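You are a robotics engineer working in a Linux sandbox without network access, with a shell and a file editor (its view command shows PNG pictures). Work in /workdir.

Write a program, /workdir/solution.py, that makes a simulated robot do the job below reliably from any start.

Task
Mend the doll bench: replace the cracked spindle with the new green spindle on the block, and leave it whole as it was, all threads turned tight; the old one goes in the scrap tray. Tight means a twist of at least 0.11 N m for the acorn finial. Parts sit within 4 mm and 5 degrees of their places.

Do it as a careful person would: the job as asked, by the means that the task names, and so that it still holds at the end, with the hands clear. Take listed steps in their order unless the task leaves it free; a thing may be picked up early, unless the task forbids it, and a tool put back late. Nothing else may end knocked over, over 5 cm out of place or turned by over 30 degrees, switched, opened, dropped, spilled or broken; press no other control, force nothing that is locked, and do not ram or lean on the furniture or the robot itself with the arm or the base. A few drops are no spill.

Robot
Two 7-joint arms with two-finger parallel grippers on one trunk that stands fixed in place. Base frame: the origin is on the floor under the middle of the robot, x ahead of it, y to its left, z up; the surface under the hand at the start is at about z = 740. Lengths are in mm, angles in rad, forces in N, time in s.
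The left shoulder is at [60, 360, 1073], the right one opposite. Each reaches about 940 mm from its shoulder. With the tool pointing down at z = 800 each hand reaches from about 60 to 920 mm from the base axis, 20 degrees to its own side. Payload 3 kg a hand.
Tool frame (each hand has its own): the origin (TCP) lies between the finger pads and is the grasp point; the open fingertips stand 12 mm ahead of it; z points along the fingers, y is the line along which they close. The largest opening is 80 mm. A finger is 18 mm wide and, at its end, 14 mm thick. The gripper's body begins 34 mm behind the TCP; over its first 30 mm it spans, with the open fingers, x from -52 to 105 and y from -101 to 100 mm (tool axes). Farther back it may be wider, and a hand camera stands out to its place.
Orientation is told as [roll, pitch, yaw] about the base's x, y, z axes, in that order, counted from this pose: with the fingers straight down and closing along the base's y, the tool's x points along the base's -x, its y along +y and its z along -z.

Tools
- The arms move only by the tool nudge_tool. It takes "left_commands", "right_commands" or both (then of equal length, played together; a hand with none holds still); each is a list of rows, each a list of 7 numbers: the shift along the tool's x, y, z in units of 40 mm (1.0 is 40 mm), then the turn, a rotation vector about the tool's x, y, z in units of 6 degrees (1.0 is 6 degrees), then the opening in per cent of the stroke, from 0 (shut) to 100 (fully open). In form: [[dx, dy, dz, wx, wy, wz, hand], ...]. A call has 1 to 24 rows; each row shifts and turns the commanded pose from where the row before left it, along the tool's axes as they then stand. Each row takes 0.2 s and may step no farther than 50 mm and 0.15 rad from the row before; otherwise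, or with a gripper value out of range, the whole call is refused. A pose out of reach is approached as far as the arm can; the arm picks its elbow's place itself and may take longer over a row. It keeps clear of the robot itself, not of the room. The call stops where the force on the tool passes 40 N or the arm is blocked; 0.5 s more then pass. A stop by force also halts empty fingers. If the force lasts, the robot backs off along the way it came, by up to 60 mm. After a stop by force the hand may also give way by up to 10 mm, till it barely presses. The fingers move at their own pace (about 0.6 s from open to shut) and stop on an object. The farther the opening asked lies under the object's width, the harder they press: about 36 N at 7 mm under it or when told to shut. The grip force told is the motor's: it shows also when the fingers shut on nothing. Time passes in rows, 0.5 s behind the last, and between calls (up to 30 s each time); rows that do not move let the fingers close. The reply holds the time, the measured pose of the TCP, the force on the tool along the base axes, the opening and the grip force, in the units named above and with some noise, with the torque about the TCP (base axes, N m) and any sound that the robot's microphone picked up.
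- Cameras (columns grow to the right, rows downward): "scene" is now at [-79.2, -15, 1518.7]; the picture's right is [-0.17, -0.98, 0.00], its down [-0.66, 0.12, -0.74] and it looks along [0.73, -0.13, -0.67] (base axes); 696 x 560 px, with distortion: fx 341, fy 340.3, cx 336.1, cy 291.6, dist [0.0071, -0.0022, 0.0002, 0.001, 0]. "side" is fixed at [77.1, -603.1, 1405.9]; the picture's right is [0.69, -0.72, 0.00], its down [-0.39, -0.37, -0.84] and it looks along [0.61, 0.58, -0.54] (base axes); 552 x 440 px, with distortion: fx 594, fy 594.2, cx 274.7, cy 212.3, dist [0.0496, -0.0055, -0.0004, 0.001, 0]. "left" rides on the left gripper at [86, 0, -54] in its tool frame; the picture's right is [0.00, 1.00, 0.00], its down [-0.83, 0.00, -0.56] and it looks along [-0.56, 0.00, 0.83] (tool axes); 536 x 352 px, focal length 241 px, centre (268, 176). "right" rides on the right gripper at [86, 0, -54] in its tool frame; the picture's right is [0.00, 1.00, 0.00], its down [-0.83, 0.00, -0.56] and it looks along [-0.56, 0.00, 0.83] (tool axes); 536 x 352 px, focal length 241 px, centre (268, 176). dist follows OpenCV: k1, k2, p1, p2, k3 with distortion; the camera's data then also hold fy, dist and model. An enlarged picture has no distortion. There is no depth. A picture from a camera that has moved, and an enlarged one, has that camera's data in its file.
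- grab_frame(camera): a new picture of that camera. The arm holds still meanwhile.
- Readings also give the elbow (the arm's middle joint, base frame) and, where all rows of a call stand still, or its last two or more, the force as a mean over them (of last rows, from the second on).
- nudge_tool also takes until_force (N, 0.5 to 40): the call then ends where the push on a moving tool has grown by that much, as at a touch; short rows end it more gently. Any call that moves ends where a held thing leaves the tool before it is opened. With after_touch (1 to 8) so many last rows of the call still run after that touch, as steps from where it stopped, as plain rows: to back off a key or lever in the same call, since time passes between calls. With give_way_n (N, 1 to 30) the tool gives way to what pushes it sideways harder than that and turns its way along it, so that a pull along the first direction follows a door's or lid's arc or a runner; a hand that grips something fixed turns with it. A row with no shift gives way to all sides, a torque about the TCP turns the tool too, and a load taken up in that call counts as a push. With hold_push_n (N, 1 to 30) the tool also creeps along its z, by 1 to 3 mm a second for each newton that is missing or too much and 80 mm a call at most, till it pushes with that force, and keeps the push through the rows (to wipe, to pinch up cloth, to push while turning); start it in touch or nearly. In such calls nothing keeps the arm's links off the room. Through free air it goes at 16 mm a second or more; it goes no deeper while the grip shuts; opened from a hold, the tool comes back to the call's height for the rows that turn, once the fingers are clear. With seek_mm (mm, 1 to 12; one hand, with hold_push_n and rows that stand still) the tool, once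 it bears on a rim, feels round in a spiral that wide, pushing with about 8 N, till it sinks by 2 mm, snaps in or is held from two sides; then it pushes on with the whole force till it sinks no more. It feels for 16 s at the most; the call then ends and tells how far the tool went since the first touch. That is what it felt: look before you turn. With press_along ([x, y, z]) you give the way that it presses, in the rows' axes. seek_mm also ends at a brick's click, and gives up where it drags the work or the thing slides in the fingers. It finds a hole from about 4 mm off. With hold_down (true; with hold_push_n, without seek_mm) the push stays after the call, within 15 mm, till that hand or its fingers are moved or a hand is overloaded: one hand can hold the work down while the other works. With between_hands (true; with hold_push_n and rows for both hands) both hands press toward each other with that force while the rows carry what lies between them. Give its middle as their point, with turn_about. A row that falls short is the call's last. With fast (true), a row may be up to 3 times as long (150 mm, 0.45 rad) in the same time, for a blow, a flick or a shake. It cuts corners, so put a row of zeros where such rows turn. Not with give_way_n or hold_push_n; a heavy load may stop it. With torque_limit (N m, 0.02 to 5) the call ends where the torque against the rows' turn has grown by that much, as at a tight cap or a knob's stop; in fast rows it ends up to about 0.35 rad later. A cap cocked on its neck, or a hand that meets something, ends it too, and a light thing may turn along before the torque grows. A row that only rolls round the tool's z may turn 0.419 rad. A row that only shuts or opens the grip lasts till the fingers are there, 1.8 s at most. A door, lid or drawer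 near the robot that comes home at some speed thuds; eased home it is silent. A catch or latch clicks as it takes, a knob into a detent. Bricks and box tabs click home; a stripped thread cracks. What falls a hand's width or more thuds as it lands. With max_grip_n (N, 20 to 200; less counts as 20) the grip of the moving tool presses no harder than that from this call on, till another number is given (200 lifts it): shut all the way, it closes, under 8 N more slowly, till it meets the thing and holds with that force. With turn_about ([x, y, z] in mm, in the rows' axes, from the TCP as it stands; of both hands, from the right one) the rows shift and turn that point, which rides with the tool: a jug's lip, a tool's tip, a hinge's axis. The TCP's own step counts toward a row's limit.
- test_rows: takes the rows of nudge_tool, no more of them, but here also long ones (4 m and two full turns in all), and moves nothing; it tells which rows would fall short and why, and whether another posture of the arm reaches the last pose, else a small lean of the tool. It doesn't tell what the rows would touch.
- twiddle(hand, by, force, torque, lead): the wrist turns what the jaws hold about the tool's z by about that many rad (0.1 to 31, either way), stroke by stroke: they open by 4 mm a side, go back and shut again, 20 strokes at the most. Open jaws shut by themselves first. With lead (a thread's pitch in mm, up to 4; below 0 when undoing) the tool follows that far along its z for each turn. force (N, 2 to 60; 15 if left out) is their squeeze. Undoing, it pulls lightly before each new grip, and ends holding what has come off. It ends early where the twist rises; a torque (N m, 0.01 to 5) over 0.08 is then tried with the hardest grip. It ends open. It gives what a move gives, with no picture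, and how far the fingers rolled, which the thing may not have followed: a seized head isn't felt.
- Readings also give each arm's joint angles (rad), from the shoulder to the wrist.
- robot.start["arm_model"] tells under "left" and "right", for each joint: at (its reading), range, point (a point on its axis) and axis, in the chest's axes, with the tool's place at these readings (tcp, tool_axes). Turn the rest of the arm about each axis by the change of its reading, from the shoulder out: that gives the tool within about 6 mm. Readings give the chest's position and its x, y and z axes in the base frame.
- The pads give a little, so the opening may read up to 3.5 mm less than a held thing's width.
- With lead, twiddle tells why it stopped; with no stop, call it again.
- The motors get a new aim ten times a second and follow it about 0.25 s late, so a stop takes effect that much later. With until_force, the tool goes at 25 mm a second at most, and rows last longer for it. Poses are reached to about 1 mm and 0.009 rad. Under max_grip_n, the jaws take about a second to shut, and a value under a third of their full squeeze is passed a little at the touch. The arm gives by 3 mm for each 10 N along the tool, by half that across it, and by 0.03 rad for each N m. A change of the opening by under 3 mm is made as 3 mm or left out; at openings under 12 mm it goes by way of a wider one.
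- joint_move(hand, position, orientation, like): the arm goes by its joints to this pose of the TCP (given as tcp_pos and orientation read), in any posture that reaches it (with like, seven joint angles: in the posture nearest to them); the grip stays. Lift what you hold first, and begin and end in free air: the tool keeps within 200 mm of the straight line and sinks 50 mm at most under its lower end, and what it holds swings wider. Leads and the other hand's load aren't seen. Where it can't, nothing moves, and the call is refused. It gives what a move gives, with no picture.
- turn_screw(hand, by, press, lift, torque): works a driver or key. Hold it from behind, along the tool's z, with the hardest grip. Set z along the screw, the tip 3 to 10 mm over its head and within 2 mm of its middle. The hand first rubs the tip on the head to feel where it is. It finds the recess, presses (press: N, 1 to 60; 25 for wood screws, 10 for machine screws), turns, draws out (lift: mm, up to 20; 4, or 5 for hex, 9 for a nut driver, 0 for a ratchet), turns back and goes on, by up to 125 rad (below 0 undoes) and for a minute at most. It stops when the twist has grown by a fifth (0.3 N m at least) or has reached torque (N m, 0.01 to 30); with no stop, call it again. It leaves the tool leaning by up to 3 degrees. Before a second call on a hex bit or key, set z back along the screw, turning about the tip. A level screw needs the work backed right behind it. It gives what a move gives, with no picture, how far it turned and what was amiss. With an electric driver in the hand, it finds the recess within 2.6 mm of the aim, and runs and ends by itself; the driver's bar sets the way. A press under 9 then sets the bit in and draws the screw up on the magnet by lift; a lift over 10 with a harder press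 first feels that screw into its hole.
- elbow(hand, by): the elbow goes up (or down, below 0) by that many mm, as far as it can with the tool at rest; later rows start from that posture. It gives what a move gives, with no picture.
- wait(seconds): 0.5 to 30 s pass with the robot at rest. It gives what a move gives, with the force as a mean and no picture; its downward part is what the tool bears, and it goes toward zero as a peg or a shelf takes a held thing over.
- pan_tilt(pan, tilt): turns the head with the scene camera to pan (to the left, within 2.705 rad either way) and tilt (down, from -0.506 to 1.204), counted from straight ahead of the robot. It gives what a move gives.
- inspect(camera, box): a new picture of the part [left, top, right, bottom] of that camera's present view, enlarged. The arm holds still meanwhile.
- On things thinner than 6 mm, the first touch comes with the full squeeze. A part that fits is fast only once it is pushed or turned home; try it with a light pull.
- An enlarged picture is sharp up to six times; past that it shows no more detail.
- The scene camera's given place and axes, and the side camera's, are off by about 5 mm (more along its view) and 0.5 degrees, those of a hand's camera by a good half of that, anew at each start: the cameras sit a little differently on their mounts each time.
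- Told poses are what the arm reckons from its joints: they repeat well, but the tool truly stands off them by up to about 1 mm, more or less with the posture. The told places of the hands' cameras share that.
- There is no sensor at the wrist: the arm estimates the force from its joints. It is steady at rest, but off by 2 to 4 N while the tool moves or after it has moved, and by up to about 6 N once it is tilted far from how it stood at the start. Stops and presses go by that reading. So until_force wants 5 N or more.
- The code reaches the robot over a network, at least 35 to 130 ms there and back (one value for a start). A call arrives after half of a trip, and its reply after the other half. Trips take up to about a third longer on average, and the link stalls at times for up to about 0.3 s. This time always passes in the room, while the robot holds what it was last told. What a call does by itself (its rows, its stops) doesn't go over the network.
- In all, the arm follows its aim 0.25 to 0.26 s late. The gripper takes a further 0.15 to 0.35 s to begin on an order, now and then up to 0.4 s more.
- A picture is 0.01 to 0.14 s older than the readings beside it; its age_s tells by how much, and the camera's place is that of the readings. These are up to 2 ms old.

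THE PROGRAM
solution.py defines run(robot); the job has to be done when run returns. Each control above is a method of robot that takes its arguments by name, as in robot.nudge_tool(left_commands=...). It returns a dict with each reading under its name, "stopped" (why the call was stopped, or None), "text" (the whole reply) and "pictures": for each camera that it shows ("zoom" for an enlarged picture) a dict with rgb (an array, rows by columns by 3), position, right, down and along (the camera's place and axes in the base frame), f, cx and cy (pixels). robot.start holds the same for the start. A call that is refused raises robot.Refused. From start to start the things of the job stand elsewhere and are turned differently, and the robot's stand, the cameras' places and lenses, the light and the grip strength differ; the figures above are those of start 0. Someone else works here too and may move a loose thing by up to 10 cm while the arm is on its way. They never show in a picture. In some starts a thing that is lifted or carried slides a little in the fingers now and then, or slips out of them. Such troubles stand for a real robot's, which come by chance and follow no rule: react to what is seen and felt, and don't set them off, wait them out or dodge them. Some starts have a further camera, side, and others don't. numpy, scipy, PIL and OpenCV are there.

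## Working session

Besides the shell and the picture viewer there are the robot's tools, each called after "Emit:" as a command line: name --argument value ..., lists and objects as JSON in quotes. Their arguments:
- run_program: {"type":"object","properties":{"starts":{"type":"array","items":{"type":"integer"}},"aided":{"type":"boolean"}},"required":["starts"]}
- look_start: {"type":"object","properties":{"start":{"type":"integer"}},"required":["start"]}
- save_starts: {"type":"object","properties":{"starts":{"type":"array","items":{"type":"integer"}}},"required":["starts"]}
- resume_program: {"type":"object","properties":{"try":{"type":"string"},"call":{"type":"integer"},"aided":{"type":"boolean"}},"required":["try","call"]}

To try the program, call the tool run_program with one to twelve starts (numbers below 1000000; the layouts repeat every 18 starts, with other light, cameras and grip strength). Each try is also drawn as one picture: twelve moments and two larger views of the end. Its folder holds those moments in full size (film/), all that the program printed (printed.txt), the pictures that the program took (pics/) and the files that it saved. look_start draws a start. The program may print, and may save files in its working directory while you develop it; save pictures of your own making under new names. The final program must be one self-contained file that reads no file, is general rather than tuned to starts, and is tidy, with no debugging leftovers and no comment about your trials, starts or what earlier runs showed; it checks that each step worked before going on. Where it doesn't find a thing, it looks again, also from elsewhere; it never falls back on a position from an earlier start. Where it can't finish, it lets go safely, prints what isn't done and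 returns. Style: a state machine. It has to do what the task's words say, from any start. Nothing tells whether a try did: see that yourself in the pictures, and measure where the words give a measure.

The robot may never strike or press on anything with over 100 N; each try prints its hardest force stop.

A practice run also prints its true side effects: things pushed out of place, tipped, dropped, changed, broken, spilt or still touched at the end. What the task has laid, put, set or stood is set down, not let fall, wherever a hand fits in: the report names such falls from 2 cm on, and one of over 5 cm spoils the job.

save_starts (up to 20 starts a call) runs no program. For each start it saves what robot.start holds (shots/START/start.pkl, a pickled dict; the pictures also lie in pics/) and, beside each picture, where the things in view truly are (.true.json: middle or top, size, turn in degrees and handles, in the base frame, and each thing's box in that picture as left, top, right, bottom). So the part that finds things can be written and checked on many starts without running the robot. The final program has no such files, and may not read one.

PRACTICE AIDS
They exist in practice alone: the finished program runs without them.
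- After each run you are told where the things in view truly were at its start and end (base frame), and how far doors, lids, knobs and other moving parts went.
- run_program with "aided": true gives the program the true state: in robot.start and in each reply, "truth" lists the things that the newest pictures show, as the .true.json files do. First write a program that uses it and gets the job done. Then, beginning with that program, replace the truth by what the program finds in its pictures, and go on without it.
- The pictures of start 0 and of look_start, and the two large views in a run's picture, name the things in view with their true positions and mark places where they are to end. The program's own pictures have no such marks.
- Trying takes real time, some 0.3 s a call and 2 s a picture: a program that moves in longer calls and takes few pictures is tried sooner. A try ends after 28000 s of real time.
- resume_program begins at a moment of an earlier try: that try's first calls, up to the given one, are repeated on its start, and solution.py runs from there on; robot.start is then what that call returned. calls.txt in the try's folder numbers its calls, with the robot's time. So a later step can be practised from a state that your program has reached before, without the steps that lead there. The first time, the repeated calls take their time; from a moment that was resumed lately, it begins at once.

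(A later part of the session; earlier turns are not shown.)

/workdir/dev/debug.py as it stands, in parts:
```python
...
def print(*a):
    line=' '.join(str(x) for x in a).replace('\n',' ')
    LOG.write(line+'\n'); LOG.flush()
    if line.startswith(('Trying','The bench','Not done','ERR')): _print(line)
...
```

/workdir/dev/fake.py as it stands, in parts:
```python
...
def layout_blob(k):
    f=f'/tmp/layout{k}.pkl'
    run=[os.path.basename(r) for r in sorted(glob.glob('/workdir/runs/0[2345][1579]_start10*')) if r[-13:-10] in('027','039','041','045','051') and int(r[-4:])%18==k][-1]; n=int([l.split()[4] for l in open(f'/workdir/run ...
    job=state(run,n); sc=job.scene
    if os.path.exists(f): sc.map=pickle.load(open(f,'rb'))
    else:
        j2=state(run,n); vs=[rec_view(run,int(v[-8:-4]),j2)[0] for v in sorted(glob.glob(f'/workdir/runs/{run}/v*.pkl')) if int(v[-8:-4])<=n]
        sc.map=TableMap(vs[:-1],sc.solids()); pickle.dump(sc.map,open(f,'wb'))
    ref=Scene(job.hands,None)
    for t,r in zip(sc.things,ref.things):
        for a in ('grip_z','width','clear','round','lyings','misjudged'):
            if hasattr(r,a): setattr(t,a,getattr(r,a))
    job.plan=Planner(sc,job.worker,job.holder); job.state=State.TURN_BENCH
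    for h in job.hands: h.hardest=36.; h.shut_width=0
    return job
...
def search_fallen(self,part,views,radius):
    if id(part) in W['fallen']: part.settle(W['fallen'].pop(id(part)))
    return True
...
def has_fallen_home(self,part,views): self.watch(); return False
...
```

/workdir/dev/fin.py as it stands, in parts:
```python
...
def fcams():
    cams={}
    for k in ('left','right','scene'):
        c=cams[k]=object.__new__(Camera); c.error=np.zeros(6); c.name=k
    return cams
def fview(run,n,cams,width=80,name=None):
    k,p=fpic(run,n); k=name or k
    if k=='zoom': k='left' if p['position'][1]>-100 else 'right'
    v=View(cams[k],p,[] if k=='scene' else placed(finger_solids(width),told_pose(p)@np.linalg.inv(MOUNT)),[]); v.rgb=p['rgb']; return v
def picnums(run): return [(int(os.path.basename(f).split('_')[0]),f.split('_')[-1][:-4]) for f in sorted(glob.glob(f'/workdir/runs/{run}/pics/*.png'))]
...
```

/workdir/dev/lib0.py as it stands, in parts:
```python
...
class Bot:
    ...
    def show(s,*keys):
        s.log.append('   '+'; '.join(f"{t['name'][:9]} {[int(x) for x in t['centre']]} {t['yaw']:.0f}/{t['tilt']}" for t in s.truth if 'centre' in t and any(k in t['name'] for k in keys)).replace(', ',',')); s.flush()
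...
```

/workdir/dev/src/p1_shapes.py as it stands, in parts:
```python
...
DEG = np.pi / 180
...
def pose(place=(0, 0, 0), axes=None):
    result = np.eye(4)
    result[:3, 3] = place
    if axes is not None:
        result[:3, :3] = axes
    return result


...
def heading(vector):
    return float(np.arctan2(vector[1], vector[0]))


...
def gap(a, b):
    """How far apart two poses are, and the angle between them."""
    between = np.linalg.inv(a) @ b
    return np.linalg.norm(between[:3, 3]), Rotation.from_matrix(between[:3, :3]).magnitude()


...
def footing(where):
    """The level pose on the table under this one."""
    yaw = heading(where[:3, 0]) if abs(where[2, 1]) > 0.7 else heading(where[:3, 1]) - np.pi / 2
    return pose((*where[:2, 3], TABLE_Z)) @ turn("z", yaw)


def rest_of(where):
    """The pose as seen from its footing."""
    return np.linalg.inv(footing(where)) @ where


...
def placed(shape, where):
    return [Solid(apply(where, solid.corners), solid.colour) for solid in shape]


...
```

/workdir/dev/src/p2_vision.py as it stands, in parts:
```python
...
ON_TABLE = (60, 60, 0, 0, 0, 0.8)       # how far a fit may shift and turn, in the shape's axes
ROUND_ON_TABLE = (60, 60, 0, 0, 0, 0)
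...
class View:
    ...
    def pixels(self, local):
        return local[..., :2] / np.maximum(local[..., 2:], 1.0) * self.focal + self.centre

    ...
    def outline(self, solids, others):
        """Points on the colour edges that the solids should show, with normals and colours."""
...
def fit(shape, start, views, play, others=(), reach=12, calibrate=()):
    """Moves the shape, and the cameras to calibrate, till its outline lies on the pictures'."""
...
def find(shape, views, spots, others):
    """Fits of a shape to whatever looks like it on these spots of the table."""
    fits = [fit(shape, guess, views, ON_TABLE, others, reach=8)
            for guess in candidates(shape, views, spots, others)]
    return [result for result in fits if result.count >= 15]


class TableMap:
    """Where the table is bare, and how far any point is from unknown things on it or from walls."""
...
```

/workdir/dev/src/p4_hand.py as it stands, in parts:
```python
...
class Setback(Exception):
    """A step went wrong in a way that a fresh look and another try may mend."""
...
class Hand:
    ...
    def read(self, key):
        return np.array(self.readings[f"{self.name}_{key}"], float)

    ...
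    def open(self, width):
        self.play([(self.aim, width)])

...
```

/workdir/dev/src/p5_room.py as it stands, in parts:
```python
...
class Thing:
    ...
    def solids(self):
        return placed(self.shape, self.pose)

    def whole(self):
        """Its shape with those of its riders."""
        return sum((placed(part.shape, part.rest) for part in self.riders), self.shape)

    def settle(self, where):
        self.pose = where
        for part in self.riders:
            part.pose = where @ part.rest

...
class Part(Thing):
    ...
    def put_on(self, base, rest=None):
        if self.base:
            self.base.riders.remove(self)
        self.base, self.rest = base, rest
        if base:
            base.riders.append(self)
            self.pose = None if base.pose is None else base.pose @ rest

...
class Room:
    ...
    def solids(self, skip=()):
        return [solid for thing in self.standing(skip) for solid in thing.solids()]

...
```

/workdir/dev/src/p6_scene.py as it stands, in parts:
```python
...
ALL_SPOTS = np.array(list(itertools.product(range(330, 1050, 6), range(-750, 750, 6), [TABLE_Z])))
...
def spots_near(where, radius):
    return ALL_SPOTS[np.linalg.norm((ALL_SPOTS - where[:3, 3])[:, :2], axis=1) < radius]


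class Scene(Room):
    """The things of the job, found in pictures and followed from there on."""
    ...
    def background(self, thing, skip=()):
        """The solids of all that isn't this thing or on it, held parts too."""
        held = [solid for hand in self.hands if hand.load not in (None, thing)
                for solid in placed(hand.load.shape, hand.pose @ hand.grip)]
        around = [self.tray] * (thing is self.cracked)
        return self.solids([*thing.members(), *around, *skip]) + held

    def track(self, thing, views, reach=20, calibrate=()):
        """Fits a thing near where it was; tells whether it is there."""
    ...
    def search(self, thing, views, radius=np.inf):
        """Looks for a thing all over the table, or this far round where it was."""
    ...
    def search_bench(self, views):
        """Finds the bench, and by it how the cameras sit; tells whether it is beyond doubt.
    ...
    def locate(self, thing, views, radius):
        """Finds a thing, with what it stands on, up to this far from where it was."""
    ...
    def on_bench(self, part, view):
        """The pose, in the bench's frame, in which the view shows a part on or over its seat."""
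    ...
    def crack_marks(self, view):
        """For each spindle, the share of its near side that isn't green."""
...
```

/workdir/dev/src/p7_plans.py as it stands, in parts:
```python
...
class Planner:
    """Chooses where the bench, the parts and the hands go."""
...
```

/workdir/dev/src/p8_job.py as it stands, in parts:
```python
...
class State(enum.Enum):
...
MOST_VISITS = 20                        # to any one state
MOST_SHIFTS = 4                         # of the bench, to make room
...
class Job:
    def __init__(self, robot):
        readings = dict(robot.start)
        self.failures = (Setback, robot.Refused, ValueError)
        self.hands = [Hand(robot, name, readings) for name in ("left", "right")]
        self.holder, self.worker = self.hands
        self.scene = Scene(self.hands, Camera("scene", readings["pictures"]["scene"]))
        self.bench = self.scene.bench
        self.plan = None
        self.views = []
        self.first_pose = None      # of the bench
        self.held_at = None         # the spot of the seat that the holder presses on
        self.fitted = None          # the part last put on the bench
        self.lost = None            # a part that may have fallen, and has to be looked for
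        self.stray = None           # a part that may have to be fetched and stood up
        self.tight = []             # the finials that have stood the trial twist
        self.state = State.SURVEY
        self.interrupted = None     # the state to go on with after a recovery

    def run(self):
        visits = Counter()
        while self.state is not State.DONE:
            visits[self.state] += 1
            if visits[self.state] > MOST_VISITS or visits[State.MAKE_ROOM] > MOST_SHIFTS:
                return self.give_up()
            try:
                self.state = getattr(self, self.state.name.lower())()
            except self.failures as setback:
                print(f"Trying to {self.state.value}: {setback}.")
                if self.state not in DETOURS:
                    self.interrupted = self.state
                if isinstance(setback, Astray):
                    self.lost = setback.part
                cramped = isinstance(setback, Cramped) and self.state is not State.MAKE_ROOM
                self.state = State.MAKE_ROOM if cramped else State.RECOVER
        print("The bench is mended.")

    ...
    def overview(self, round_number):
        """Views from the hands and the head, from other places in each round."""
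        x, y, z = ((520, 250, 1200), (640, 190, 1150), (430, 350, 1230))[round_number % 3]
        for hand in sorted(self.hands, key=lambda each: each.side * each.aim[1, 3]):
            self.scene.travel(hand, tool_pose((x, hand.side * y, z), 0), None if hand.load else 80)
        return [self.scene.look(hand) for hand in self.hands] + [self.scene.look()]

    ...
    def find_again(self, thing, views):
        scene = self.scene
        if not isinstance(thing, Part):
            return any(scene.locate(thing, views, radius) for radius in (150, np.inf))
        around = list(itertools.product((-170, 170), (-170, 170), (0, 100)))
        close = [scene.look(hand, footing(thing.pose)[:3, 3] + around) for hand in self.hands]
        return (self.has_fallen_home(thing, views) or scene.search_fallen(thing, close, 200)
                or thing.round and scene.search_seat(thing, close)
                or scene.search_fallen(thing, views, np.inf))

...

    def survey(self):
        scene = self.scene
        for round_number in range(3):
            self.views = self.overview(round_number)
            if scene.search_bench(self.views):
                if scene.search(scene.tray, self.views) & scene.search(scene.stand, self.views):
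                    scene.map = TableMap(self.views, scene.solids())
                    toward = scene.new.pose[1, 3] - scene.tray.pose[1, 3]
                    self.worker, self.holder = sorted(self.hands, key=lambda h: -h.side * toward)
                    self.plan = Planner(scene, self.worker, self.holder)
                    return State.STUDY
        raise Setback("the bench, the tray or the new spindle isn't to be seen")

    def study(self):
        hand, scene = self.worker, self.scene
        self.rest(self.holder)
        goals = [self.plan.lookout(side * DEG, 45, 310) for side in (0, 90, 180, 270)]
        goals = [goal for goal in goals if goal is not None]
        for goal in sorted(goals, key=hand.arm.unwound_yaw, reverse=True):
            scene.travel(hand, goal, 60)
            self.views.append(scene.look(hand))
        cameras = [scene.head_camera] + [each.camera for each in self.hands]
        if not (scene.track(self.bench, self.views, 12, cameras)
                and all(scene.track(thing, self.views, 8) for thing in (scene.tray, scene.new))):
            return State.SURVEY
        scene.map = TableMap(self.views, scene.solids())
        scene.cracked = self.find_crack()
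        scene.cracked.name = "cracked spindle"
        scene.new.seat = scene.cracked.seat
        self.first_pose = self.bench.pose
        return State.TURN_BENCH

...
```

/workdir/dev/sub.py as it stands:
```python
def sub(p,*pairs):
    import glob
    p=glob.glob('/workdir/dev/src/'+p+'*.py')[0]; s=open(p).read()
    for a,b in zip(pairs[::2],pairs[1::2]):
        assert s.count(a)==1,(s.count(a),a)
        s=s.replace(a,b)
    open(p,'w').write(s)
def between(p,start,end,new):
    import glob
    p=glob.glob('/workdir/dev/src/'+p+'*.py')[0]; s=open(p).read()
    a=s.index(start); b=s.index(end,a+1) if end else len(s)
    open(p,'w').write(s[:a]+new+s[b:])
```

```bash
cd /workdir; export OMP_NUM_THREADS=1; cat > dev/t23.py <<'EOF'
exec(open('/workdir/dev/fin.py').read())
run=sys.argv[1]
cams=fcams(); ns=[x for x in picnums(run) if x[0]]; sc=Scene([],cams['scene']); views=[fview(run,n,cams) for n,_ in ns[:3]]
def d(t): return t.name,t.pose[:3,3].round(),round(heading(t.pose[:3,0])/DEG)
print(sc.search_bench(views), sc.search(sc.tray,views), sc.search(sc.stand,views)); print([d(t) for t in (sc.bench,sc.tray,sc.stand)])
for t in (sc.tray,sc.stand):
    print(t.name,[(r.pose[:2,3].round().tolist(),round(heading(r.pose[:3,0])/DEG),round(r.support,2),r.count) for r in find(t.whole(),views,ALL_SPOTS,sc.background(t))])
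for n,k in ns[3:6]: views.append(fview(run,n,cams,60))
print(sc.track(sc.bench,views,12,list(cams.values())), [sc.track(t,views,8) for t in (sc.tray,sc.new)]);print([d(t) for t in (sc.bench,sc.tray,sc.stand,sc.new)])
ims=[]
for v in views:
    im=np.ascontiguousarray(v.rgb[...,::-1]).copy()
    for t in (sc.tray,sc.stand):
        p,_,_=v.outline(placed(t.whole(),t.pose),sc.background(t))
        for q in v.pixels(p)[::2]: cv2.circle(im,tuple(np.rint(q).astype(int)),0,(0,0,255),-1)
    ims.append(im if im.shape[0]==352 else im[120:472,80:616])
cv2.imwrite('/workdir/pics/show.png',np.vstack([np.hstack(ims[:2]),np.hstack(ims[2:4])]))
EOF
python3 dev/t23.py 074_start1091
```

```text
True True True
[('bench', array([ 675., -197.,  740.]), -28), ('tray', array([657., 132., 740.]), -114), ('block', array([ 818., -456.,  740.]), -87)]
tray [([657.0, 132.0], -114, 0.71, 432), ([657.0, 132.0], 66, 0.71, 432), ([673.0, 100.0], 159, 0.25, 424), ([657.0, 132.0], -114, 0.71, 432), ([625.0, 121.0], -25, 0.21, 454), ([691.0, 143.0], 154, 0.34, 418)]
block [([818.0, -456.0], -87, 0.56, 222), ([818.0, -456.0], -87, 0.56, 224), ([822.0, -460.0], -176, 0.31, 208), ([832.0, -464.0], -129, 0.28, 221), ([821.0, -513.0], 94, 0.37, 216), ([819.0, -456.0], -70, 0.4, 204)]
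True [True, False]
[('bench', array([ 674., -193.,  740.]), -28), ('tray', array([655., 134., 740.]), -114), ('block', array([ 818., -456.,  740.]), -87), ('new spindle', array([ 818., -456.,  752.]), -87)]
```

View /workdir/pics/show.png

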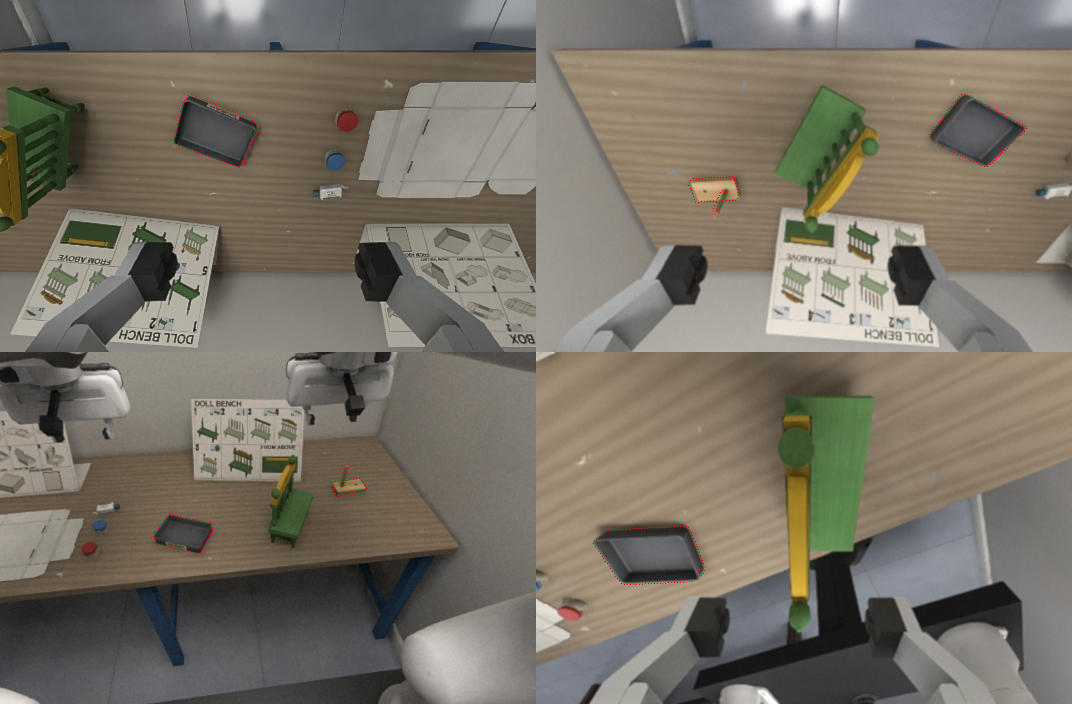

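```bash
cd /workdir; export OMP_NUM_THREADS=1; cat > dev/t24.py <<'EOF'
exec(open('/workdir/dev/fin.py').read())
for run in sys.argv[1:]:
    run=os.path.basename(run)
    cams=fcams(); ns=[x for x in picnums(run) if x[0]]; sc=Scene([],cams['scene']); views=[fview(run,n,cams) for n,_ in ns[:3]]
    ok=sc.search_bench(views), sc.search(sc.tray,views), sc.search(sc.stand,views)
    if not all(ok): print(run,ok); continue
    s0=[fit(t.whole(),t.pose,views,ON_TABLE,sc.background(t),3).support for t in (sc.bench,sc.tray,sc.stand)]
    for n,k in ns[3:]:
        if k!='right': break
        views.append(fview(run,n,cams,60))
    b=sc.track(sc.bench,views,12,list(cams.values()))
    out=[]
    for t in (sc.tray,sc.new,sc.stand,sc.new):
        foot,rest=footing(t.pose),rest_of(t.pose)
        r=fit(placed(t.whole(),rest),foot,views,ROUND_ON_TABLE if t.round else ON_TABLE,sc.background(t),8)
        out.append(f'{t.name[:5]} {r.support:.2f}/{r.count}/{gap(foot,r.pose)[0]:.1f}')
        if t is sc.stand: sc.track(t,views,8)
    print(run[-4:],np.round(s0,2),b,*out,sc.new.pose[:2,3].round(),flush=True)
EOF
python3 dev/t24.py runs/074_start* > /tmp/a.txt & python3 dev/t24.py runs/072_start* > /tmp/b.txt; wait; cat /tmp/a.txt /tmp/b.txt
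```

```text
1082 [0.89 0.72 0.87] True tray 0.63/757/0.9 new s 0.88/160/4.1 block 0.88/404/3.8 new s 0.88/160/0.4 [ 607. -467.]
1083 [0.92 0.76 0.85] True tray 0.75/758/1.8 new s 0.77/235/2.5 block 0.84/750/2.2 new s 0.77/237/0.5 [ 682. -190.]
1084 [0.91 0.77 0.87] True tray 0.83/921/0.4 new s 0.91/245/3.5 block 0.90/809/3.1 new s 0.90/244/0.7 [ 538. -294.]
1085 [0.94 0.59 0.89] True tray 0.76/982/3.5 new s 0.90/291/5.3 block 0.91/822/5.1 new s 0.90/291/0.3 [ 738. -412.]
1086 [0.93 0.72 0.87] True tray 0.77/817/4.0 new s 0.86/169/3.4 block 0.91/552/3.5 new s 0.86/169/0.2 [ 697. -439.]
1087 [0.89 0.85 0.76] True tray 0.69/671/4.7 new s 0.76/205/2.4 block 0.86/620/2.9 new s 0.76/206/0.5 [ 747. -468.]
1088 [0.88 0.73 0.75] True tray 0.49/821/2.7 new s 0.80/258/4.4 block 0.88/730/4.2 new s 0.80/258/0.4 [ 790. -402.]
1089 [0.91 0.75 0.91] True tray 0.71/903/3.3 new s 0.94/153/3.9 block 0.92/484/3.6 new s 0.94/153/0.4 [ 586. -419.]
1090 [0.93 0.79 0.85] True tray 0.74/868/0.7 new s 0.90/230/1.8 block 0.91/726/1.6 new s 0.90/230/0.2 [ 508. -317.]
1091 [0.84 0.71 0.56] True tray 0.55/793/3.3 new s 0.31/78/6.3 block 0.73/313/5.9 new s 0.30/79/2.4 [ 815. -451.]
1092 [0.87 0.66 0.8 ] True tray 0.63/986/1.0 new s 0.75/242/1.8 block 0.83/727/1.5 new s 0.76/242/0.2 [ 669. -453.]
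1093 [0.93 0.67 0.83] True tray 0.86/561/5.7 new s 0.82/215/4.9 block 0.90/671/4.7 new s 0.82/215/0.3 [ 599. -207.]
1070 [0.93 0.79 0.8 ] True tray 0.49/823/1.9 new s 0.83/244/4.0 block 0.90/706/3.8 new s 0.83/246/0.2 [ 788. -404.]
1071 [0.92 0.74 0.9 ] True tray 0.69/902/4.5 new s 0.77/168/4.6 block 0.91/516/4.3 new s 0.79/169/0.4 [ 586. -418.]
1072 [0.89 0.81 0.81] True tray 0.74/848/3.0 new s 0.80/234/4.0 block 0.90/724/4.1 new s 0.80/234/0.2 [ 511. -317.]
1073 [0.87 0.71 0.83] True tray 0.64/805/0.8 new s 0.76/69/5.2 block 0.89/307/2.2 new s 0.76/69/5.6 [ 815. -450.]
1074 [0.89 0.73 0.79] True tray 0.64/987/4.3 new s 0.84/240/6.7 block 0.88/728/6.0 new s 0.84/241/0.6 [ 668. -453.]
1075 [0.94 0.71 0.82] True tray 0.74/551/0.4 new s 0.85/218/3.6 block 0.87/681/3.4 new s 0.85/218/0.2 [ 599. -205.]
1076 [0.93 0.76 0.9 ] True tray 0.56/755/2.3 new s 0.93/238/2.3 block 0.90/737/2.1 new s 0.93/238/0.2 [ 635. -368.]
1077 [0.93 0.72 0.93] True tray 0.62/671/4.1 new s 0.90/233/5.0 block 0.93/657/4.7 new s 0.90/233/0.4 [ 626. -370.]
1078 [0.84 0.71 0.86] True tray 0.69/750/2.2 new s 0.84/106/2.6 block 0.92/439/2.8 new s 0.84/106/0.4 [ 523. -326.]
1079 [0.88 0.98 0.81] True tray 0.76/1063/2.4 new s 0.83/297/3.2 block 0.89/726/3.1 new s 0.82/297/0.2 [ 463. -377.]
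1080 [0.89 0.75 0.88] True tray 0.63/756/6.3 new s 0.90/266/6.1 block 0.91/645/6.5 new s 0.90/266/0.7 [ 636. -429.]
1081 [0.94 0.74 0.84] True tray 0.80/1028/2.8 new s 0.87/287/5.5 block 0.91/792/5.4 new s 0.87/286/0.1 [ 657. -366.]
```

```bash
cd /workdir; ls runs/074_start1092/pics/*.png | sed 's/.*\///; s/.png//' | tr '\n' ' '; echo; cat dev/mont.py; ls runs/074_start1086; grep -v "s [a-z_]*$" runs/074_start1086/calls.txt | head
```

```text
000_left 000_right 000_scene 000_side 003_left 004_right 005_scene 011_right 013_right 016_right 018_zoom 021_right 032_right 044_right 052_right 094_right 102_right 108_right 112_right 144_right 151_right 157_right 159_right 168_right 173_right 175_right 182_right 187_right 195_right 206_right 222_right 229_right 230_right 233_right 247_right 250_right 251_zoom 266_right 267_zoom 269_right 285_left 286_right 287_scene 292_right 298_right 303_right 305_right 318_right 322_right 323_zoom 326_zoom 337_right 338_zoom 340_right 346_right 350_right 351_zoom 355_zoom 362_right 363_zoom 367_right 373_right 376_right 377_zoom 385_right 386_zoom 388_right 394_right 397_right 398_zoom 405_right 406_zoom 410_right 418_right 445_right 467_right 495_right 508_right 514_zoom 524_right 534_right 
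import sys,glob,cv2,numpy as np
run=glob.glob(f'/workdir/runs/{sys.argv[1]}*')[0]
ims=[]
for n in sys.argv[2:]:
    for f in sorted(glob.glob(f'{run}/pics/{int(n):03d}_*.png')):
        im=cv2.imread(f); s=min(640/im.shape[1],420/im.shape[0]); im=cv2.resize(im,None,fx=s,fy=s,interpolation=cv2.INTER_AREA)
        c=np.zeros((420,640,3),np.uint8); c[:im.shape[0],:im.shape[1]]=im[:420,:640]; cv2.putText(c,f.split('/')[-1],(5,18),0,0.6,(0,0,255),2); ims.append(c)
while len(ims)%2: ims.append(ims[0]*0)
cv2.imwrite('/workdir/pics/show.png',np.vstack([np.hstack(ims[i:i+2]) for i in range(0,len(ims),2)]))
calls.txt
film
film.png
pics
printed.txt
solution.py
```

```bash
cd /workdir; python3 dev/mont.py 074_start1092 269 286 292 298
```

```text
(no output)
```

View /workdir/pics/show.png

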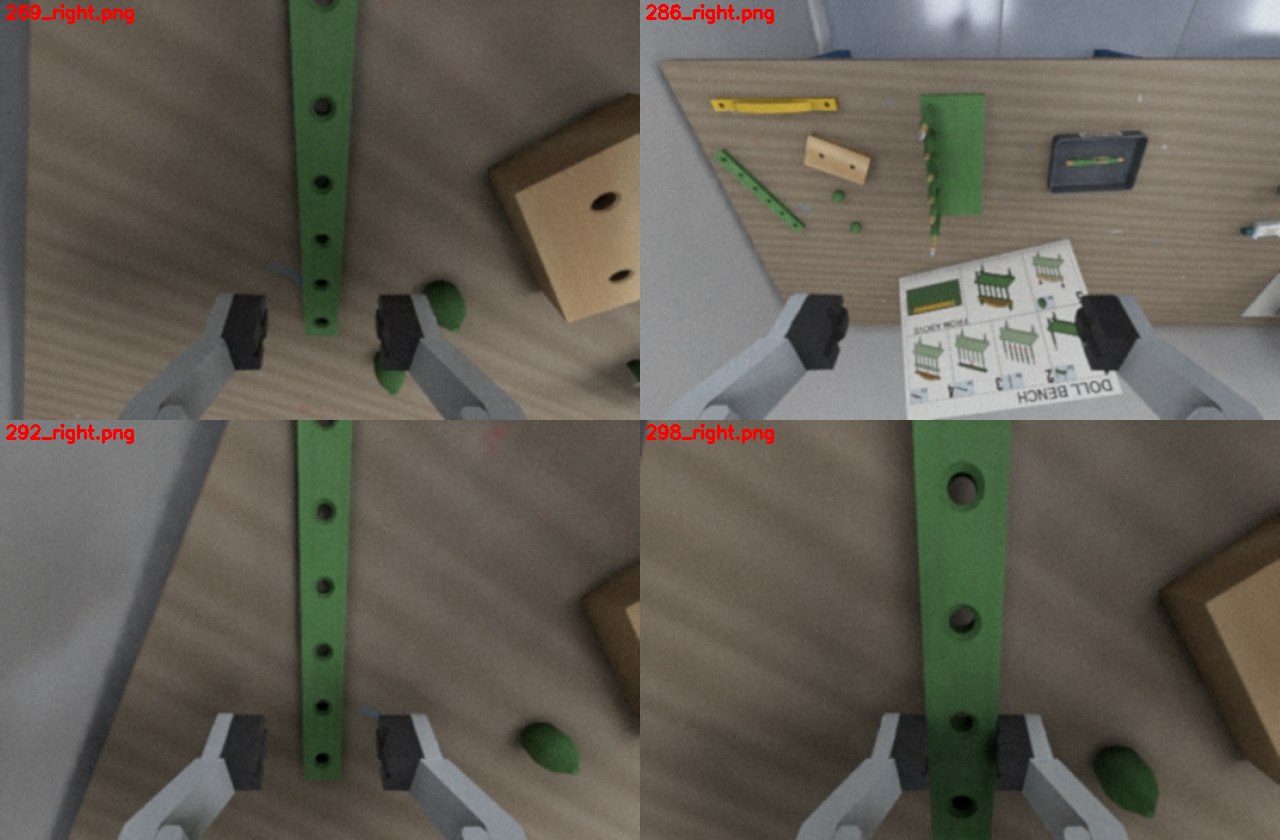

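```bash
cd /workdir; cat > /tmp/ed.py <<'EOF'
exec(open('/workdir/dev/sub.py').read())
between('p8','    def survey(self):','    def study(self):','''    def survey(self):
        scene = self.scene
        self.views = self.overview(self.visits[State.SURVEY] - 1)
        if not scene.search_bench(self.views):
            raise Setback("the bench isn't to be seen")
        for thing in (scene.tray, scene.stand):
            if not scene.search(thing, self.views):
                raise Setback(f"the {thing.name} isn't to be seen")
        scene.map = TableMap(self.views, scene.solids())
        toward = scene.new.pose[1, 3] - scene.tray.pose[1, 3]
        self.worker, self.holder = sorted(self.hands, key=lambda hand: -hand.side * toward)
        self.plan = Planner(scene, self.worker, self.holder)
        return State.STUDY

''')
sub('p8','''        if not (scene.track(self.bench, self.views, 12, cameras)
                and all(scene.track(thing, self.views, 8) for thing in (scene.tray, scene.new))):
            return State.SURVEY
''','''        if not scene.track(self.bench, self.views, 12, cameras):
            raise Setback("the bench isn't where it was")
        for thing in (scene.tray, scene.stand):
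            if not (scene.track(thing, self.views, 8) or scene.locate(thing, self.views, 30)):
                raise Setback(f"the {thing.name} isn't where it was")
''','''        visits = Counter()
        while self.state is not State.DONE:
            visits[self.state] += 1
            if visits[self.state] > MOST_VISITS or visits[State.MAKE_ROOM] > MOST_SHIFTS:
''','''        while self.state is not State.DONE:
            self.visits[self.state] += 1
            if self.visits[self.state] > MOST_VISITS or self.visits[State.MAKE_ROOM] > MOST_SHIFTS:
''','''        self.state = State.SURVEY
''','''        self.state = State.SURVEY
        self.visits = Counter()     # to each state so far
''','''        return (self.has_fallen_home(thing, views) or scene.search_fallen(thing, close, 200)''',
'''        return (self.has_fallen_home(thing, close + views) or scene.search_fallen(thing, close, 200)''')
EOF
python3 /tmp/ed.py; awk 'length>100' dev/src/*.py; sed -i 's/job.state=State.TURN_BENCH/job.state=State.TURN_BENCH; job.visits=Counter()/' dev/fake.py; cat dev/debug.py; grep -il "force" runs/*/log.txt | tail -5; grep -h -i "stop.*force\|force.*stop" runs/0[4-7]*/log.txt | cut -c1-200 | head
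```

```text
# ---- development wrapper
import pickle, time, traceback, base64, zlib
LOG=open('log.txt','w')
_print=print
def print(*a):
    line=' '.join(str(x) for x in a).replace('\n',' ')
    LOG.write(line+'\n'); LOG.flush()
    if line.startswith(('Trying','The bench','Not done','ERR')): _print(line)
np.set_printoptions(suppress=True,precision=2,linewidth=200)
DBG={'n':0,'truth':{}, 'pics':0}
def truth_bench():
    th=DBG.get('last') or []
    s=[t for t in th if t['name']=='doll bench seat']
    if not s: return None
    s=s[0]; T=pose(s['centre'])@turn('z',s['yaw']*DEG)@pose((0,32.5,-101))
    A=[(0,-32.5)];B=[s['centre'][:2]]
    for t in th:
        if 'centre' not in t or t is s: continue
        l=apply(np.linalg.inv(T),t['centre'])
        if abs(l[1])<3 and 110<l[2]<216 and t['tilt']<2:
            xs=np.array([-88,-51,-17,0,17,51,88]); x=xs[np.argmin(abs(xs-l[0]))]
            if abs(x-l[0])<2.5 and ('spindle' not in t['name'] or 'rail' in t['name'] or abs(l[2]-117)<2): A.append((x,0));B.append(t['centre'][:2])
    A=np.array(A,float);B=np.array(B,float); a=A-A.mean(0); b=B-B.mean(0)
    num=(a[:,0]*b[:,1]-a[:,1]*b[:,0]).sum()+57.3**2*np.sin(s['yaw']*DEG); den=(a*b).sum()+57.3**2*np.cos(s['yaw']*DEG)
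    R=turn('z',np.arctan2(num,den))
    return pose((*(B.mean(0)-R[:2,:2]@A.mean(0)),740))@R
def short(t): return f"{t['name'][:12]} {[int(x) for x in t['centre']]} {t['yaw']:.0f}/{t['tilt']}".replace(', ',',')
_call=Hand.call
def call(self,control,/,**k):
    r=_call(self,control,**k); DBG['n']+=1
    if r.get('truth') and control in('grab_frame','inspect'): DBG['last']=r['truth']
    if control not in('grab_frame','inspect'):
        L=self.readings;h=self.name
        extra=[l[:260] for l in r['text'].split('\n') if not l.startswith(('left_','right_','chest','head','time_s','right joints','left joints','stopped','stops so far'))]
        rows=k.get(h+'_commands',[])
        print(f"  {DBG['n']} {control[:5]} {h[0]} t{L['time_s']:.0f} n{len(rows)} {L[h+'_tcp_pos']} e{np.round((self.pose-self.aim)[:3,3],1).tolist()} y{yaw_of(self.pose)/DEG:.1f} t{tilt_of(self.pose)/DEG:.1f} F{L[h+'_wrist_force']} Tz{L[h+'_wrist_torque'][2]} w{L[h+'_gripper_width']} g{L[h+'_finger_force']} q{np.round(L[h+'_joint angles'],2).tolist()} {r['stopped'] or ''} {extra or ''}".replace(', ',','))
    return r
Hand.call=call
_view=Scene.view_of
def view_of(self,camera,picture,hand):
    v=_view(self,camera,picture,hand); DBG['pics']+=1
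    rec=dict(picture=dict(picture,rgb=cv2.imencode('.png',picture['rgb'])[1]),hand=hand and hand.name,truth=DBG.get('last'),error=v.camera.error.copy(),
        fingers=hand and (hand.width,hand.pose),balls=[b for o in self.hands if o is not hand for b in zip(*o.balls_now())],
        loads=[(h.load and self.things.index(h.load),h.grip,None,h.pose) for h in self.hands],
        things=[(t.name,t.pose,getattr(t,'base',None) and self.things.index(t.base),getattr(t,'rest',None)) for t in self.things])
    pickle.dump(rec,open(f"v{DBG['n']:04d}.pkl",'wb'))
    print(f"  {DBG['n']} view {hand and hand.name}")
    for t in self.things:
        if t.pose is None or not DBG.get('last') or not self.map: continue
        h=next((h for h in self.hands if h.load is t),None)
        P=h.pose@h.grip if h else t.pose
        c=apply(P,(0,-32.5,101) if t is self.bench else (28,0,12) if t is self.stand else (t.boxes[:,0].min(0)+t.boxes[:,1].max(0))/2)
        key={'bench':'seat','tray':'scrap tray','block':'block','rail':'rail','crest board':'crest','finial':'acorn','cracked spindle':'cracked'}.get(t.name)
        if t is self.new: key='green spindle'
        if key is None: continue
        ts=[x for x in DBG['last'] if 'centre' in x and key in x['name']]
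        if len(ts)<{'acorn':2,'green spindle':4}.get(key,1): continue
        x=min(ts,key=lambda x:np.linalg.norm(c-x['centre'])); d=np.linalg.norm(c-x['centre'])
        if d>7 and DBG.get(('odd',id(t)))!=x['centre']: DBG['odd',id(t)]=x['centre']; print(f"    ODD {t.name} held={bool(h)} believed {c.round()} truth {short(x)}")
    return v
Scene.view_of=view_of
_fit=fit
def fit(shape,start,views,play,others=(),reach=12,calibrate=()):
    r=_fit(shape,start,views,play,others,reach,calibrate); DBG['fit']=r; return r
_track=Scene.track
def track(self,thing,views,*a,**k):
    before=thing.pose; ok=_track(self,thing,views,*a,**k); r=DBG['fit']
    d=np.linalg.inv(before)@thing.pose
    msg=f"    track {thing.name} ok={ok} s{r.support:.2f} n{r.count} at {thing.pose[:3,3]} moved {d[:3,3]} {heading(d[:3,0])/DEG:.2f}"
    if thing is self.bench:
        T=truth_bench()
        if T is not None: e=np.linalg.inv(T)@thing.pose; msg+=f" ERR {e[:2,3]} {heading(e[:3,0])/DEG:.2f}"
    elif DBG.get('last'):
        c=apply(thing.pose,(thing.boxes[:,0].min(0)+thing.boxes[:,1].max(0))/2)
        t=min((t for t in DBG['last'] if 'centre' in t),key=lambda t:np.linalg.norm(c-t['centre']),default=None)
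        if t: msg+=f" ERR {c-t['centre']} {short(t)}"
    print(msg); return ok
Scene.track=track
_grip=Scene.check_grip
def check_grip(self,hand,view):
    part=hand.load; g=hand.grip; ok=_grip(self,hand,view); r=DBG['fit']; d=np.linalg.inv(hand.pose)@r.pose
    msg=f"    grip {part.name} {view.camera.name} s{r.support:.2f} n{r.count} shift {d[:3,3]} pitch {d[0,2]/DEG:.1f} foot {(d@g-g)[:3,3]} used={g is not hand.grip}"
    if DBG.get('last'):
        c=apply(hand.pose@hand.grip,(part.boxes[:,0].min(0)+part.boxes[:,1].max(0))/2)
        t=min((t for t in DBG['last'] if 'centre' in t),key=lambda t:np.linalg.norm(c-t['centre']),default=None)
        if t: msg+=f" ERR {hand.pose[:3,:3].T@(c-t['centre'])} tilt {t['tilt']}"
    print(msg); return ok
Scene.check_grip=check_grip
_misfit=misfit
def misfit(part,rest,wanted):
    x=_misfit(part,rest,wanted)
    print(f"    misfit {part.name} {x:.1f} "+('' if rest is None else f"{(rest-wanted)[:3,3]} {rest[2,0]/DEG:.1f}")); return x
_search=Scene.search
def search(self,thing,*a,**k):
    ok=_search(self,thing,*a,**k); print(f"    search {thing.name} ok={ok} s{DBG.get('found')} {thing.pose[:3,3] if ok else ''}"); return ok
Scene.search=search
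_sf=Scene.search_fallen
def search_fallen(self,thing,*a,**k):
    DBG['all']=[]; t0=time.process_time(); ok=_sf(self,thing,*a,**k); print(f"    fallen {thing.name} ok={ok} {DBG['all']} {thing.pose[:3,3]} up {thing.pose[:3,2]} cpu {time.process_time()-t0:.1f}"); return ok
Scene.search_fallen=search_fallen
_ss=Scene.search_seat
def search_seat(self,thing,*a,**k):
    ok=_ss(self,thing,*a,**k); print(f"    fallen-seat {thing.name} ok={ok} {thing.pose[:3,3]} up {thing.pose[:3,2]}"); return ok
Scene.search_seat=search_seat
_find=find
def find(*a,**k):
    r=_find(*a,**k); DBG['found']=round(max([x.support for x in r]+[0]),2); DBG.setdefault('all',[]).append(int(100*DBG['found'])); return r
def dump(job):
    r=job.hands[0].robot; v=job.views; job.views=[]; rd=job.hands[0].readings
    for h in job.hands: h.robot=None; h.readings=None
    fl=job.failures; job.failures=None
    def plain(o):
        if isinstance(o,(Job,Hand,Arm,Camera,Thing,Room,TableMap,Planner)):
            if id(o) in memo: return ('ref',memo[id(o)])
            memo[id(o)]=len(memo); n=memo[id(o)]
            return ('obj',n,type(o).__name__,{k:plain(x) for k,x in o.__dict__.items() if k not in('distances','shape','boxes','skin')})
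        if isinstance(o,State): return ('state',o.name)
        if isinstance(o,list): return ('list',[plain(x) for x in o])
        return ('val',o)
    memo={}
    data=plain(job)
    for h in job.hands: h.robot=r; h.readings=rd
    job.views=v; job.failures=fl
    return zlib.compress(pickle.dumps(data))
def load(blob,robot):
    memo={}
    def build(d):
        if d[0]=='ref': return memo[d[1]]
        if d[0]=='state': return State[{'CHECK':'LEAVE'}.get(d[1],d[1])]
        if d[0]=='list': return [build(x) for x in d[1]]
        if d[0]=='val': return d[1]
        o=object.__new__(globals()[d[2]]); memo[d[1]]=o
        for k,x in d[3].items(): setattr(o,k,build(x))
        if isinstance(o,Thing):
            o.shape={'bench':FRAME,'tray':TRAY,'block':STAND,'rail':RAIL,'crest board':CREST,'finial':ACORN}.get(o.name,SPINDLE); o.boxes,o.skin=bounds(o.shape),skin(o.shape)
        if isinstance(o,TableMap):
            o.walls=o.spots[:,1].min()-5,o.spots[:,1].max()+5
            o.distances=(ndimage.distance_transform_edt(np.arange(o.SHAPE[2])*o.CELL>=o.heights[...,None])-0.5)*o.CELL
        return o
    job=build(pickle.loads(zlib.decompress(blob)))
    rd=dict(robot.start) if robot else {}
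    for h in job.hands: h.robot=robot; h.readings=rd
    job.failures=(Setback,robot.Refused,ValueError) if robot else (Setback,)
    job.__dict__.setdefault('tight',[]); job.__dict__.setdefault('lost',None); job.__dict__.setdefault('stray',None); job.__dict__.setdefault('fitted',None); job.__dict__.setdefault('interrupted',None)
    for t in job.scene.things: t.__dict__.setdefault('base',None); t.__dict__.setdefault('rest',None)
    for t in job.scene.spindles+[job.scene.new]: t.grip_z,t.width=SPINDLE_GRIP_Z,10.8
    for t in job.scene.things:
        t.__dict__.pop('opening',None); t.round=bool(t.round)
    return job
def wrap(name):
    f=getattr(Job,name)
    def g(self):
        print(f"== {name} after call {DBG['n']} t={self.worker.readings['time_s']} cpu={time.process_time():.0f}")
        open(f"s{DBG['n']:04d}.bin",'wb').write(dump(self))
        DBG[name]=DBG.get(name,0)+1
        if name==STOP_AT or DBG.get('recover',0)>MAXREC: raise KeyboardInterrupt
        return f(self)
    setattr(Job,name,g)
for st in State:
    if st is not State.DONE: wrap(st.name.lower())
def run(robot):
    try:
        if RESUME:
            job=load(base64.b64decode(RESUME[1]),robot); DBG['n']=RESUME[0]
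            for h in job.hands: h.aim=h.pose; h.__dict__.setdefault('hardest',36.0)
        else: job=Job(robot)
        if EXPERIMENT: EXPERIMENT(job)
        else: job.run()
    except KeyboardInterrupt: pass
    except Exception:
        print('ERR T',' | '.join(l.strip() for l in traceback.format_exc().split('\n') if l.strip(' ~^'))[-450:])
runs/056_start1026/log.txt
runs/057_start1026/log.txt
runs/058_start1026/log.txt
runs/064_start1039/log.txt
runs/065_start2068/log.txt
  201 nudge r t412 n3 [531.8,-148.8,877.4] e[1.3,-0.3,-0.5] y-19.8 t-0.7 F[-1.0,-1.2,3.0] Tz-0.18 w10.8 g33.9 q[0.61,0.23,-0.19,2.35,0.06,0.56,0.73] stopped in row 3 (right hand): the force on the too
  199 nudge r t391 n3 [554.8,-183.7,877.5] e[-0.4,-0.2,-2.1] y-220.3 t0.0 F[0.4,-0.3,1.3] Tz0.08 w10.8 g27.3 q[0.03,0.26,0.31,2.31,-0.14,0.6,-2.0] stopped in row 3 (right hand): the force on the tool 
  215 nudge r t435 n7 [638.8,-277.2,819.1] e[3.7,-3.7,63.1] y54.3 t-28.6 F[-2.8,-1.0,-0.5] Tz0.05 w79.8 g0.1 q[-0.2,0.51,0.35,2.19,0.96,0.28,-1.76] stopped in row 2 (right hand): the force on the tool
Trying to fetch a part that has gone astray: the right hand was stopped: stopped in row 2 (right hand): the force on the tool passed its limit at 48 N (the readings are from after the stop); the comma
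  584 nudge r t958 n12 [637.2,-217.5,968.5] e[0.8,-0.6,19.1] y-1.2 t-0.7 F[-3.3,2.3,5.3] Tz0.2 w16.9 g42.2 q[-0.16,0.27,0.43,2.02,-0.16,0.87,0.37] stopped in row 12 (right hand): the force on the tool
  653 nudge r t1046 n12 [637.4,-217.0,968.5] e[0.9,-0.3,19.1] y-0.8 t-0.8 F[-2.2,2.3,4.6] Tz0.15 w16.9 g41.9 q[-0.15,0.27,0.41,2.02,-0.15,0.87,0.36] stopped in row 12 (right hand): the force on the to
  793 nudge r t1227 n12 [638.9,-217.3,968.2] e[1.2,-0.8,18.6] y-0.4 t-0.7 F[-2.9,1.8,6.2] Tz-0.03 w16.9 g42.1 q[-0.14,0.27,0.4,2.01,-0.15,0.87,0.35] stopped in row 12 (right hand): the force on the to
  894 nudge r t1371 n7 [520.1,-417.4,767.1] e[1.4,0.2,7.1] y89.8 t0.1 F[-1.5,-0.5,1.8] Tz0.18 w34.3 g0.0 q[-0.35,0.43,0.17,2.47,-0.3,0.25,-1.47] stopped in row 7 (right hand): the force on the tool pa
Trying to fit the new spindle, the rail, the crest board and the finials: the right hand was stopped: stopped in row 7 (right hand): the force on the tool passed its limit at 40 N (the readings are fr
  908 nudge r t1389 n2 [519.4,-417.8,767.5] e[1.5,-0.2,7.5] y89.9 t-0.1 F[-7.0,1.4,18.7] Tz0.04 w23.5 g0.1 q[-0.35,0.43,0.17,2.48,-0.29,0.24,-1.48] stopped in row 1 (right hand): the force on the tool
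```

```bash
cd /workdir; export OMP_NUM_THREADS=1; cat > dev/t25.py <<'EOF'
"""margins of the last inspection in final runs"""
exec(open('/workdir/dev/fin.py').read())
_f=fit; L=[]
def fit(*a,**k):
    r=_f(*a,**k); L.append(r); return r
for run in sys.argv[1:]:
    run=os.path.basename(run)
    if 'mended' not in open(f'/workdir/runs/{run}/printed.txt').read(): continue
    sc,views,cams=survey(run); ns=picnums(run)
    i=max(i for i,x in enumerate(ns) if x[1]=='zoom'); i0=min(i for i,x in enumerate(ns) if x[1]=='zoom')
    cz=fview(run,ns[i0][0],cams,60,'right'); sc.track(sc.bench,[cz]); marks=sc.crack_marks(cz)
    sc.cracked=sc.spindles[2]; sc.cracked.put_on(None); sc.cracked.pose=None; sc.new.seat=sc.cracked.seat; sc.new.put_on(sc.bench,sc.new.seat)
    z=fview(run,ns[i][0],cams,80,'left'); r=fview(run,ns[i-1][0],cams,33.6)
    fits=[fit(sc.bench.whole(),f.pose,[z,r],ON_TABLE,reach=20) for f in find(sc.bench.whole(),[z,r],spots_near(r.pose,250),[])]
    sc.bench.settle(footing(max(fits,key=lambda f:f.support).pose)); sc.track(sc.bench,[r]); a=L[-1].support
    b=fit(sc.bench.whole(),sc.bench.pose,[z],np.zeros(6),sc.background(sc.bench),12,[cams['left']]).support
    out=[]
    for p in (sc.new,sc.rail,sc.crest,*sc.finials):
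        L.clear(); rest=sc.on_bench(p,z); out.append(f'{L[0].support:.2f}/{_misfit(p,rest,p.seat):.1f}')
    print(run[-4:],f'{a:.2f} {b:.2f}',*out,marks.round(2),flush=True)
EOF
python3 dev/t25.py runs/074_start* > /tmp/a.txt 2>&1 & python3 dev/t25.py runs/072_start* > /tmp/b.txt 2>&1; wait; cat /tmp/a.txt /tmp/b.txt
```

```text
Traceback (most recent call last):
  File "/workdir/dev/t25.py", line 19, in <module>
    L.clear(); rest=sc.on_bench(p,z); out.append(f'{L[0].support:.2f}/{_misfit(p,rest,p.seat):.1f}')
                                                                       ^^^^^^^
NameError: name '_misfit' is not defined. Did you mean: 'misfit'?
Traceback (most recent call last):
  File "/workdir/dev/t25.py", line 19, in <module>
    L.clear(); rest=sc.on_bench(p,z); out.append(f'{L[0].support:.2f}/{_misfit(p,rest,p.seat):.1f}')
                                                                       ^^^^^^^
NameError: name '_misfit' is not defined. Did you mean: 'misfit'?
```

```bash
cd /workdir; export OMP_NUM_THREADS=1; sed -i 's/_misfit/misfit/' dev/t25.py; python3 dev/t25.py runs/074_start* > /tmp/a.txt 2>&1 & python3 dev/t25.py runs/072_start* > /tmp/b.txt 2>&1; wait; cat /tmp/a.txt /tmp/b.txt
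```

```text
1082 0.90 0.97 1.00/0.1 0.99/0.4 0.92/0.3 1.00/0.2 1.00/0.2 [0.   0.   0.61 0.01]
1083 0.90 0.96 0.92/0.3 0.99/0.3 0.92/0.3 1.00/0.3 1.00/0.2 [0.01 0.   0.6  0.02]
1084 0.92 0.95 0.89/0.4 0.99/0.2 0.91/0.3 0.95/0.5 0.99/0.5 [0.   0.   0.57 0.  ]
1085 0.88 0.96 0.90/0.5 0.99/0.2 0.92/0.2 0.98/0.4 1.00/0.5 [0.   0.   0.51 0.  ]
1086 0.86 0.97 0.99/0.2 0.99/0.0 0.91/0.2 0.97/0.1 1.00/0.3 [0.   0.   0.57 0.01]
1087 0.93 0.94 0.90/0.5 0.97/0.1 0.92/0.2 0.91/0.6 0.99/0.7 [0.03 0.02 0.66 0.03]
1088 0.94 0.97 0.91/0.2 0.99/0.1 0.92/0.3 0.98/0.3 0.98/0.4 [0.   0.   0.53 0.  ]
1089 0.90 0.86 0.89/0.3 0.99/0.1 0.89/0.4 0.88/0.9 0.92/0.8 [0.   0.   0.46 0.  ]
1090 0.84 0.97 0.90/0.3 0.98/0.3 0.95/0.3 0.91/0.4 1.00/0.3 [0.   0.   0.51 0.  ]
1092 0.91 0.97 0.96/0.4 0.99/0.1 0.92/0.3 0.95/0.4 1.00/0.2 [0.02 0.   0.61 0.01]
1093 0.93 0.92 0.86/0.4 0.98/0.2 0.91/0.3 0.98/0.4 0.99/1.0 [0.   0.   0.34 0.  ]
1070 0.92 0.97 0.91/0.4 0.99/0.2 0.93/0.2 0.98/0.2 0.98/0.5 [0.   0.   0.52 0.  ]
1071 0.85 0.94 0.90/0.3 0.99/0.1 0.92/0.3 0.98/0.6 1.00/0.4 [0.   0.   0.49 0.  ]
1072 0.88 0.97 0.99/0.3 0.99/0.1 0.94/0.3 0.94/0.1 0.98/0.1 [0.   0.   0.54 0.  ]
1073 0.93 0.94 0.90/0.5 1.00/0.1 0.94/0.4 0.98/0.5 1.00/0.6 [0.02 0.   0.57 0.01]
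1074 0.92 0.94 0.89/0.3 0.97/0.2 0.92/0.2 0.97/0.5 1.00/0.6 [0.   0.   0.59 0.  ]
1075 0.89 0.97 1.00/0.1 1.00/0.2 0.93/0.2 0.99/0.2 1.00/0.1 [0.   0.   0.51 0.  ]
1076 0.94 0.97 0.91/0.1 1.00/0.1 0.92/0.3 1.00/0.3 1.00/0.2 [0.   0.   0.53 0.  ]
1077 0.85 0.96 0.93/0.3 0.98/0.4 0.93/0.2 0.96/0.3 0.97/0.5 [0.01 0.   0.52 0.  ]
1078 0.94 0.92 0.91/0.1 0.99/0.1 0.91/0.3 0.96/0.5 0.97/0.8 [0.   0.   0.52 0.  ]
1079 0.94 0.97 0.94/0.3 0.99/0.1 0.92/0.3 1.00/0.2 1.00/0.4 [0.   0.   0.57 0.  ]
1081 0.84 0.98 1.00/0.3 1.00/0.1 0.93/0.2 0.98/0.1 1.00/0.1 [0.   0.   0.54 0.  ]
```

```bash
cd /workdir; export OMP_NUM_THREADS=1; sed -i "s/for p in (sc.new,sc.rail,sc.crest,\*sc.finials)/for p in sc.finials/; s/{L\[0\].support:.2f}\/{misfit(p,rest,p.seat):.1f}/{(np.linalg.inv(sc.bench.pose)@L[0].pose)[2,3]-ACORN_Z:.2f}/; s/,f'{a:.2f} {b:.2f}'//; s/,marks.round(2)//" dev/t25.py; python3 dev/t25.py runs/074_start* > /tmp/a.txt 2>&1 & python3 dev/t25.py runs/072_start* > /tmp/b.txt 2>&1; wait; cat /tmp/a.txt /tmp/b.txt | tr '\n' ';'
```

```text
1082 -0.11 -0.21;1083 -0.01 -0.18;1084 0.05 -0.17;1085 0.00 -0.08;1086 -0.05 -0.16;1087 -0.06 -0.15;1088 -0.06 -0.16;1089 -0.11 -0.23;1090 0.00 -0.16;1092 -0.18 -0.10;1093 0.06 -0.18;1070 -0.12 -0.03;1071 -0.08 -0.12;1072 -0.15 -0.02;1073 0.03 0.00;1074 -0.09 -0.12;1075 -0.09 -0.14;1076 -0.04 -0.19;1077 0.05 -0.30;1078 -0.03 -0.11;1079 -0.10 -0.16;1081 -0.18 -0.25;
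```

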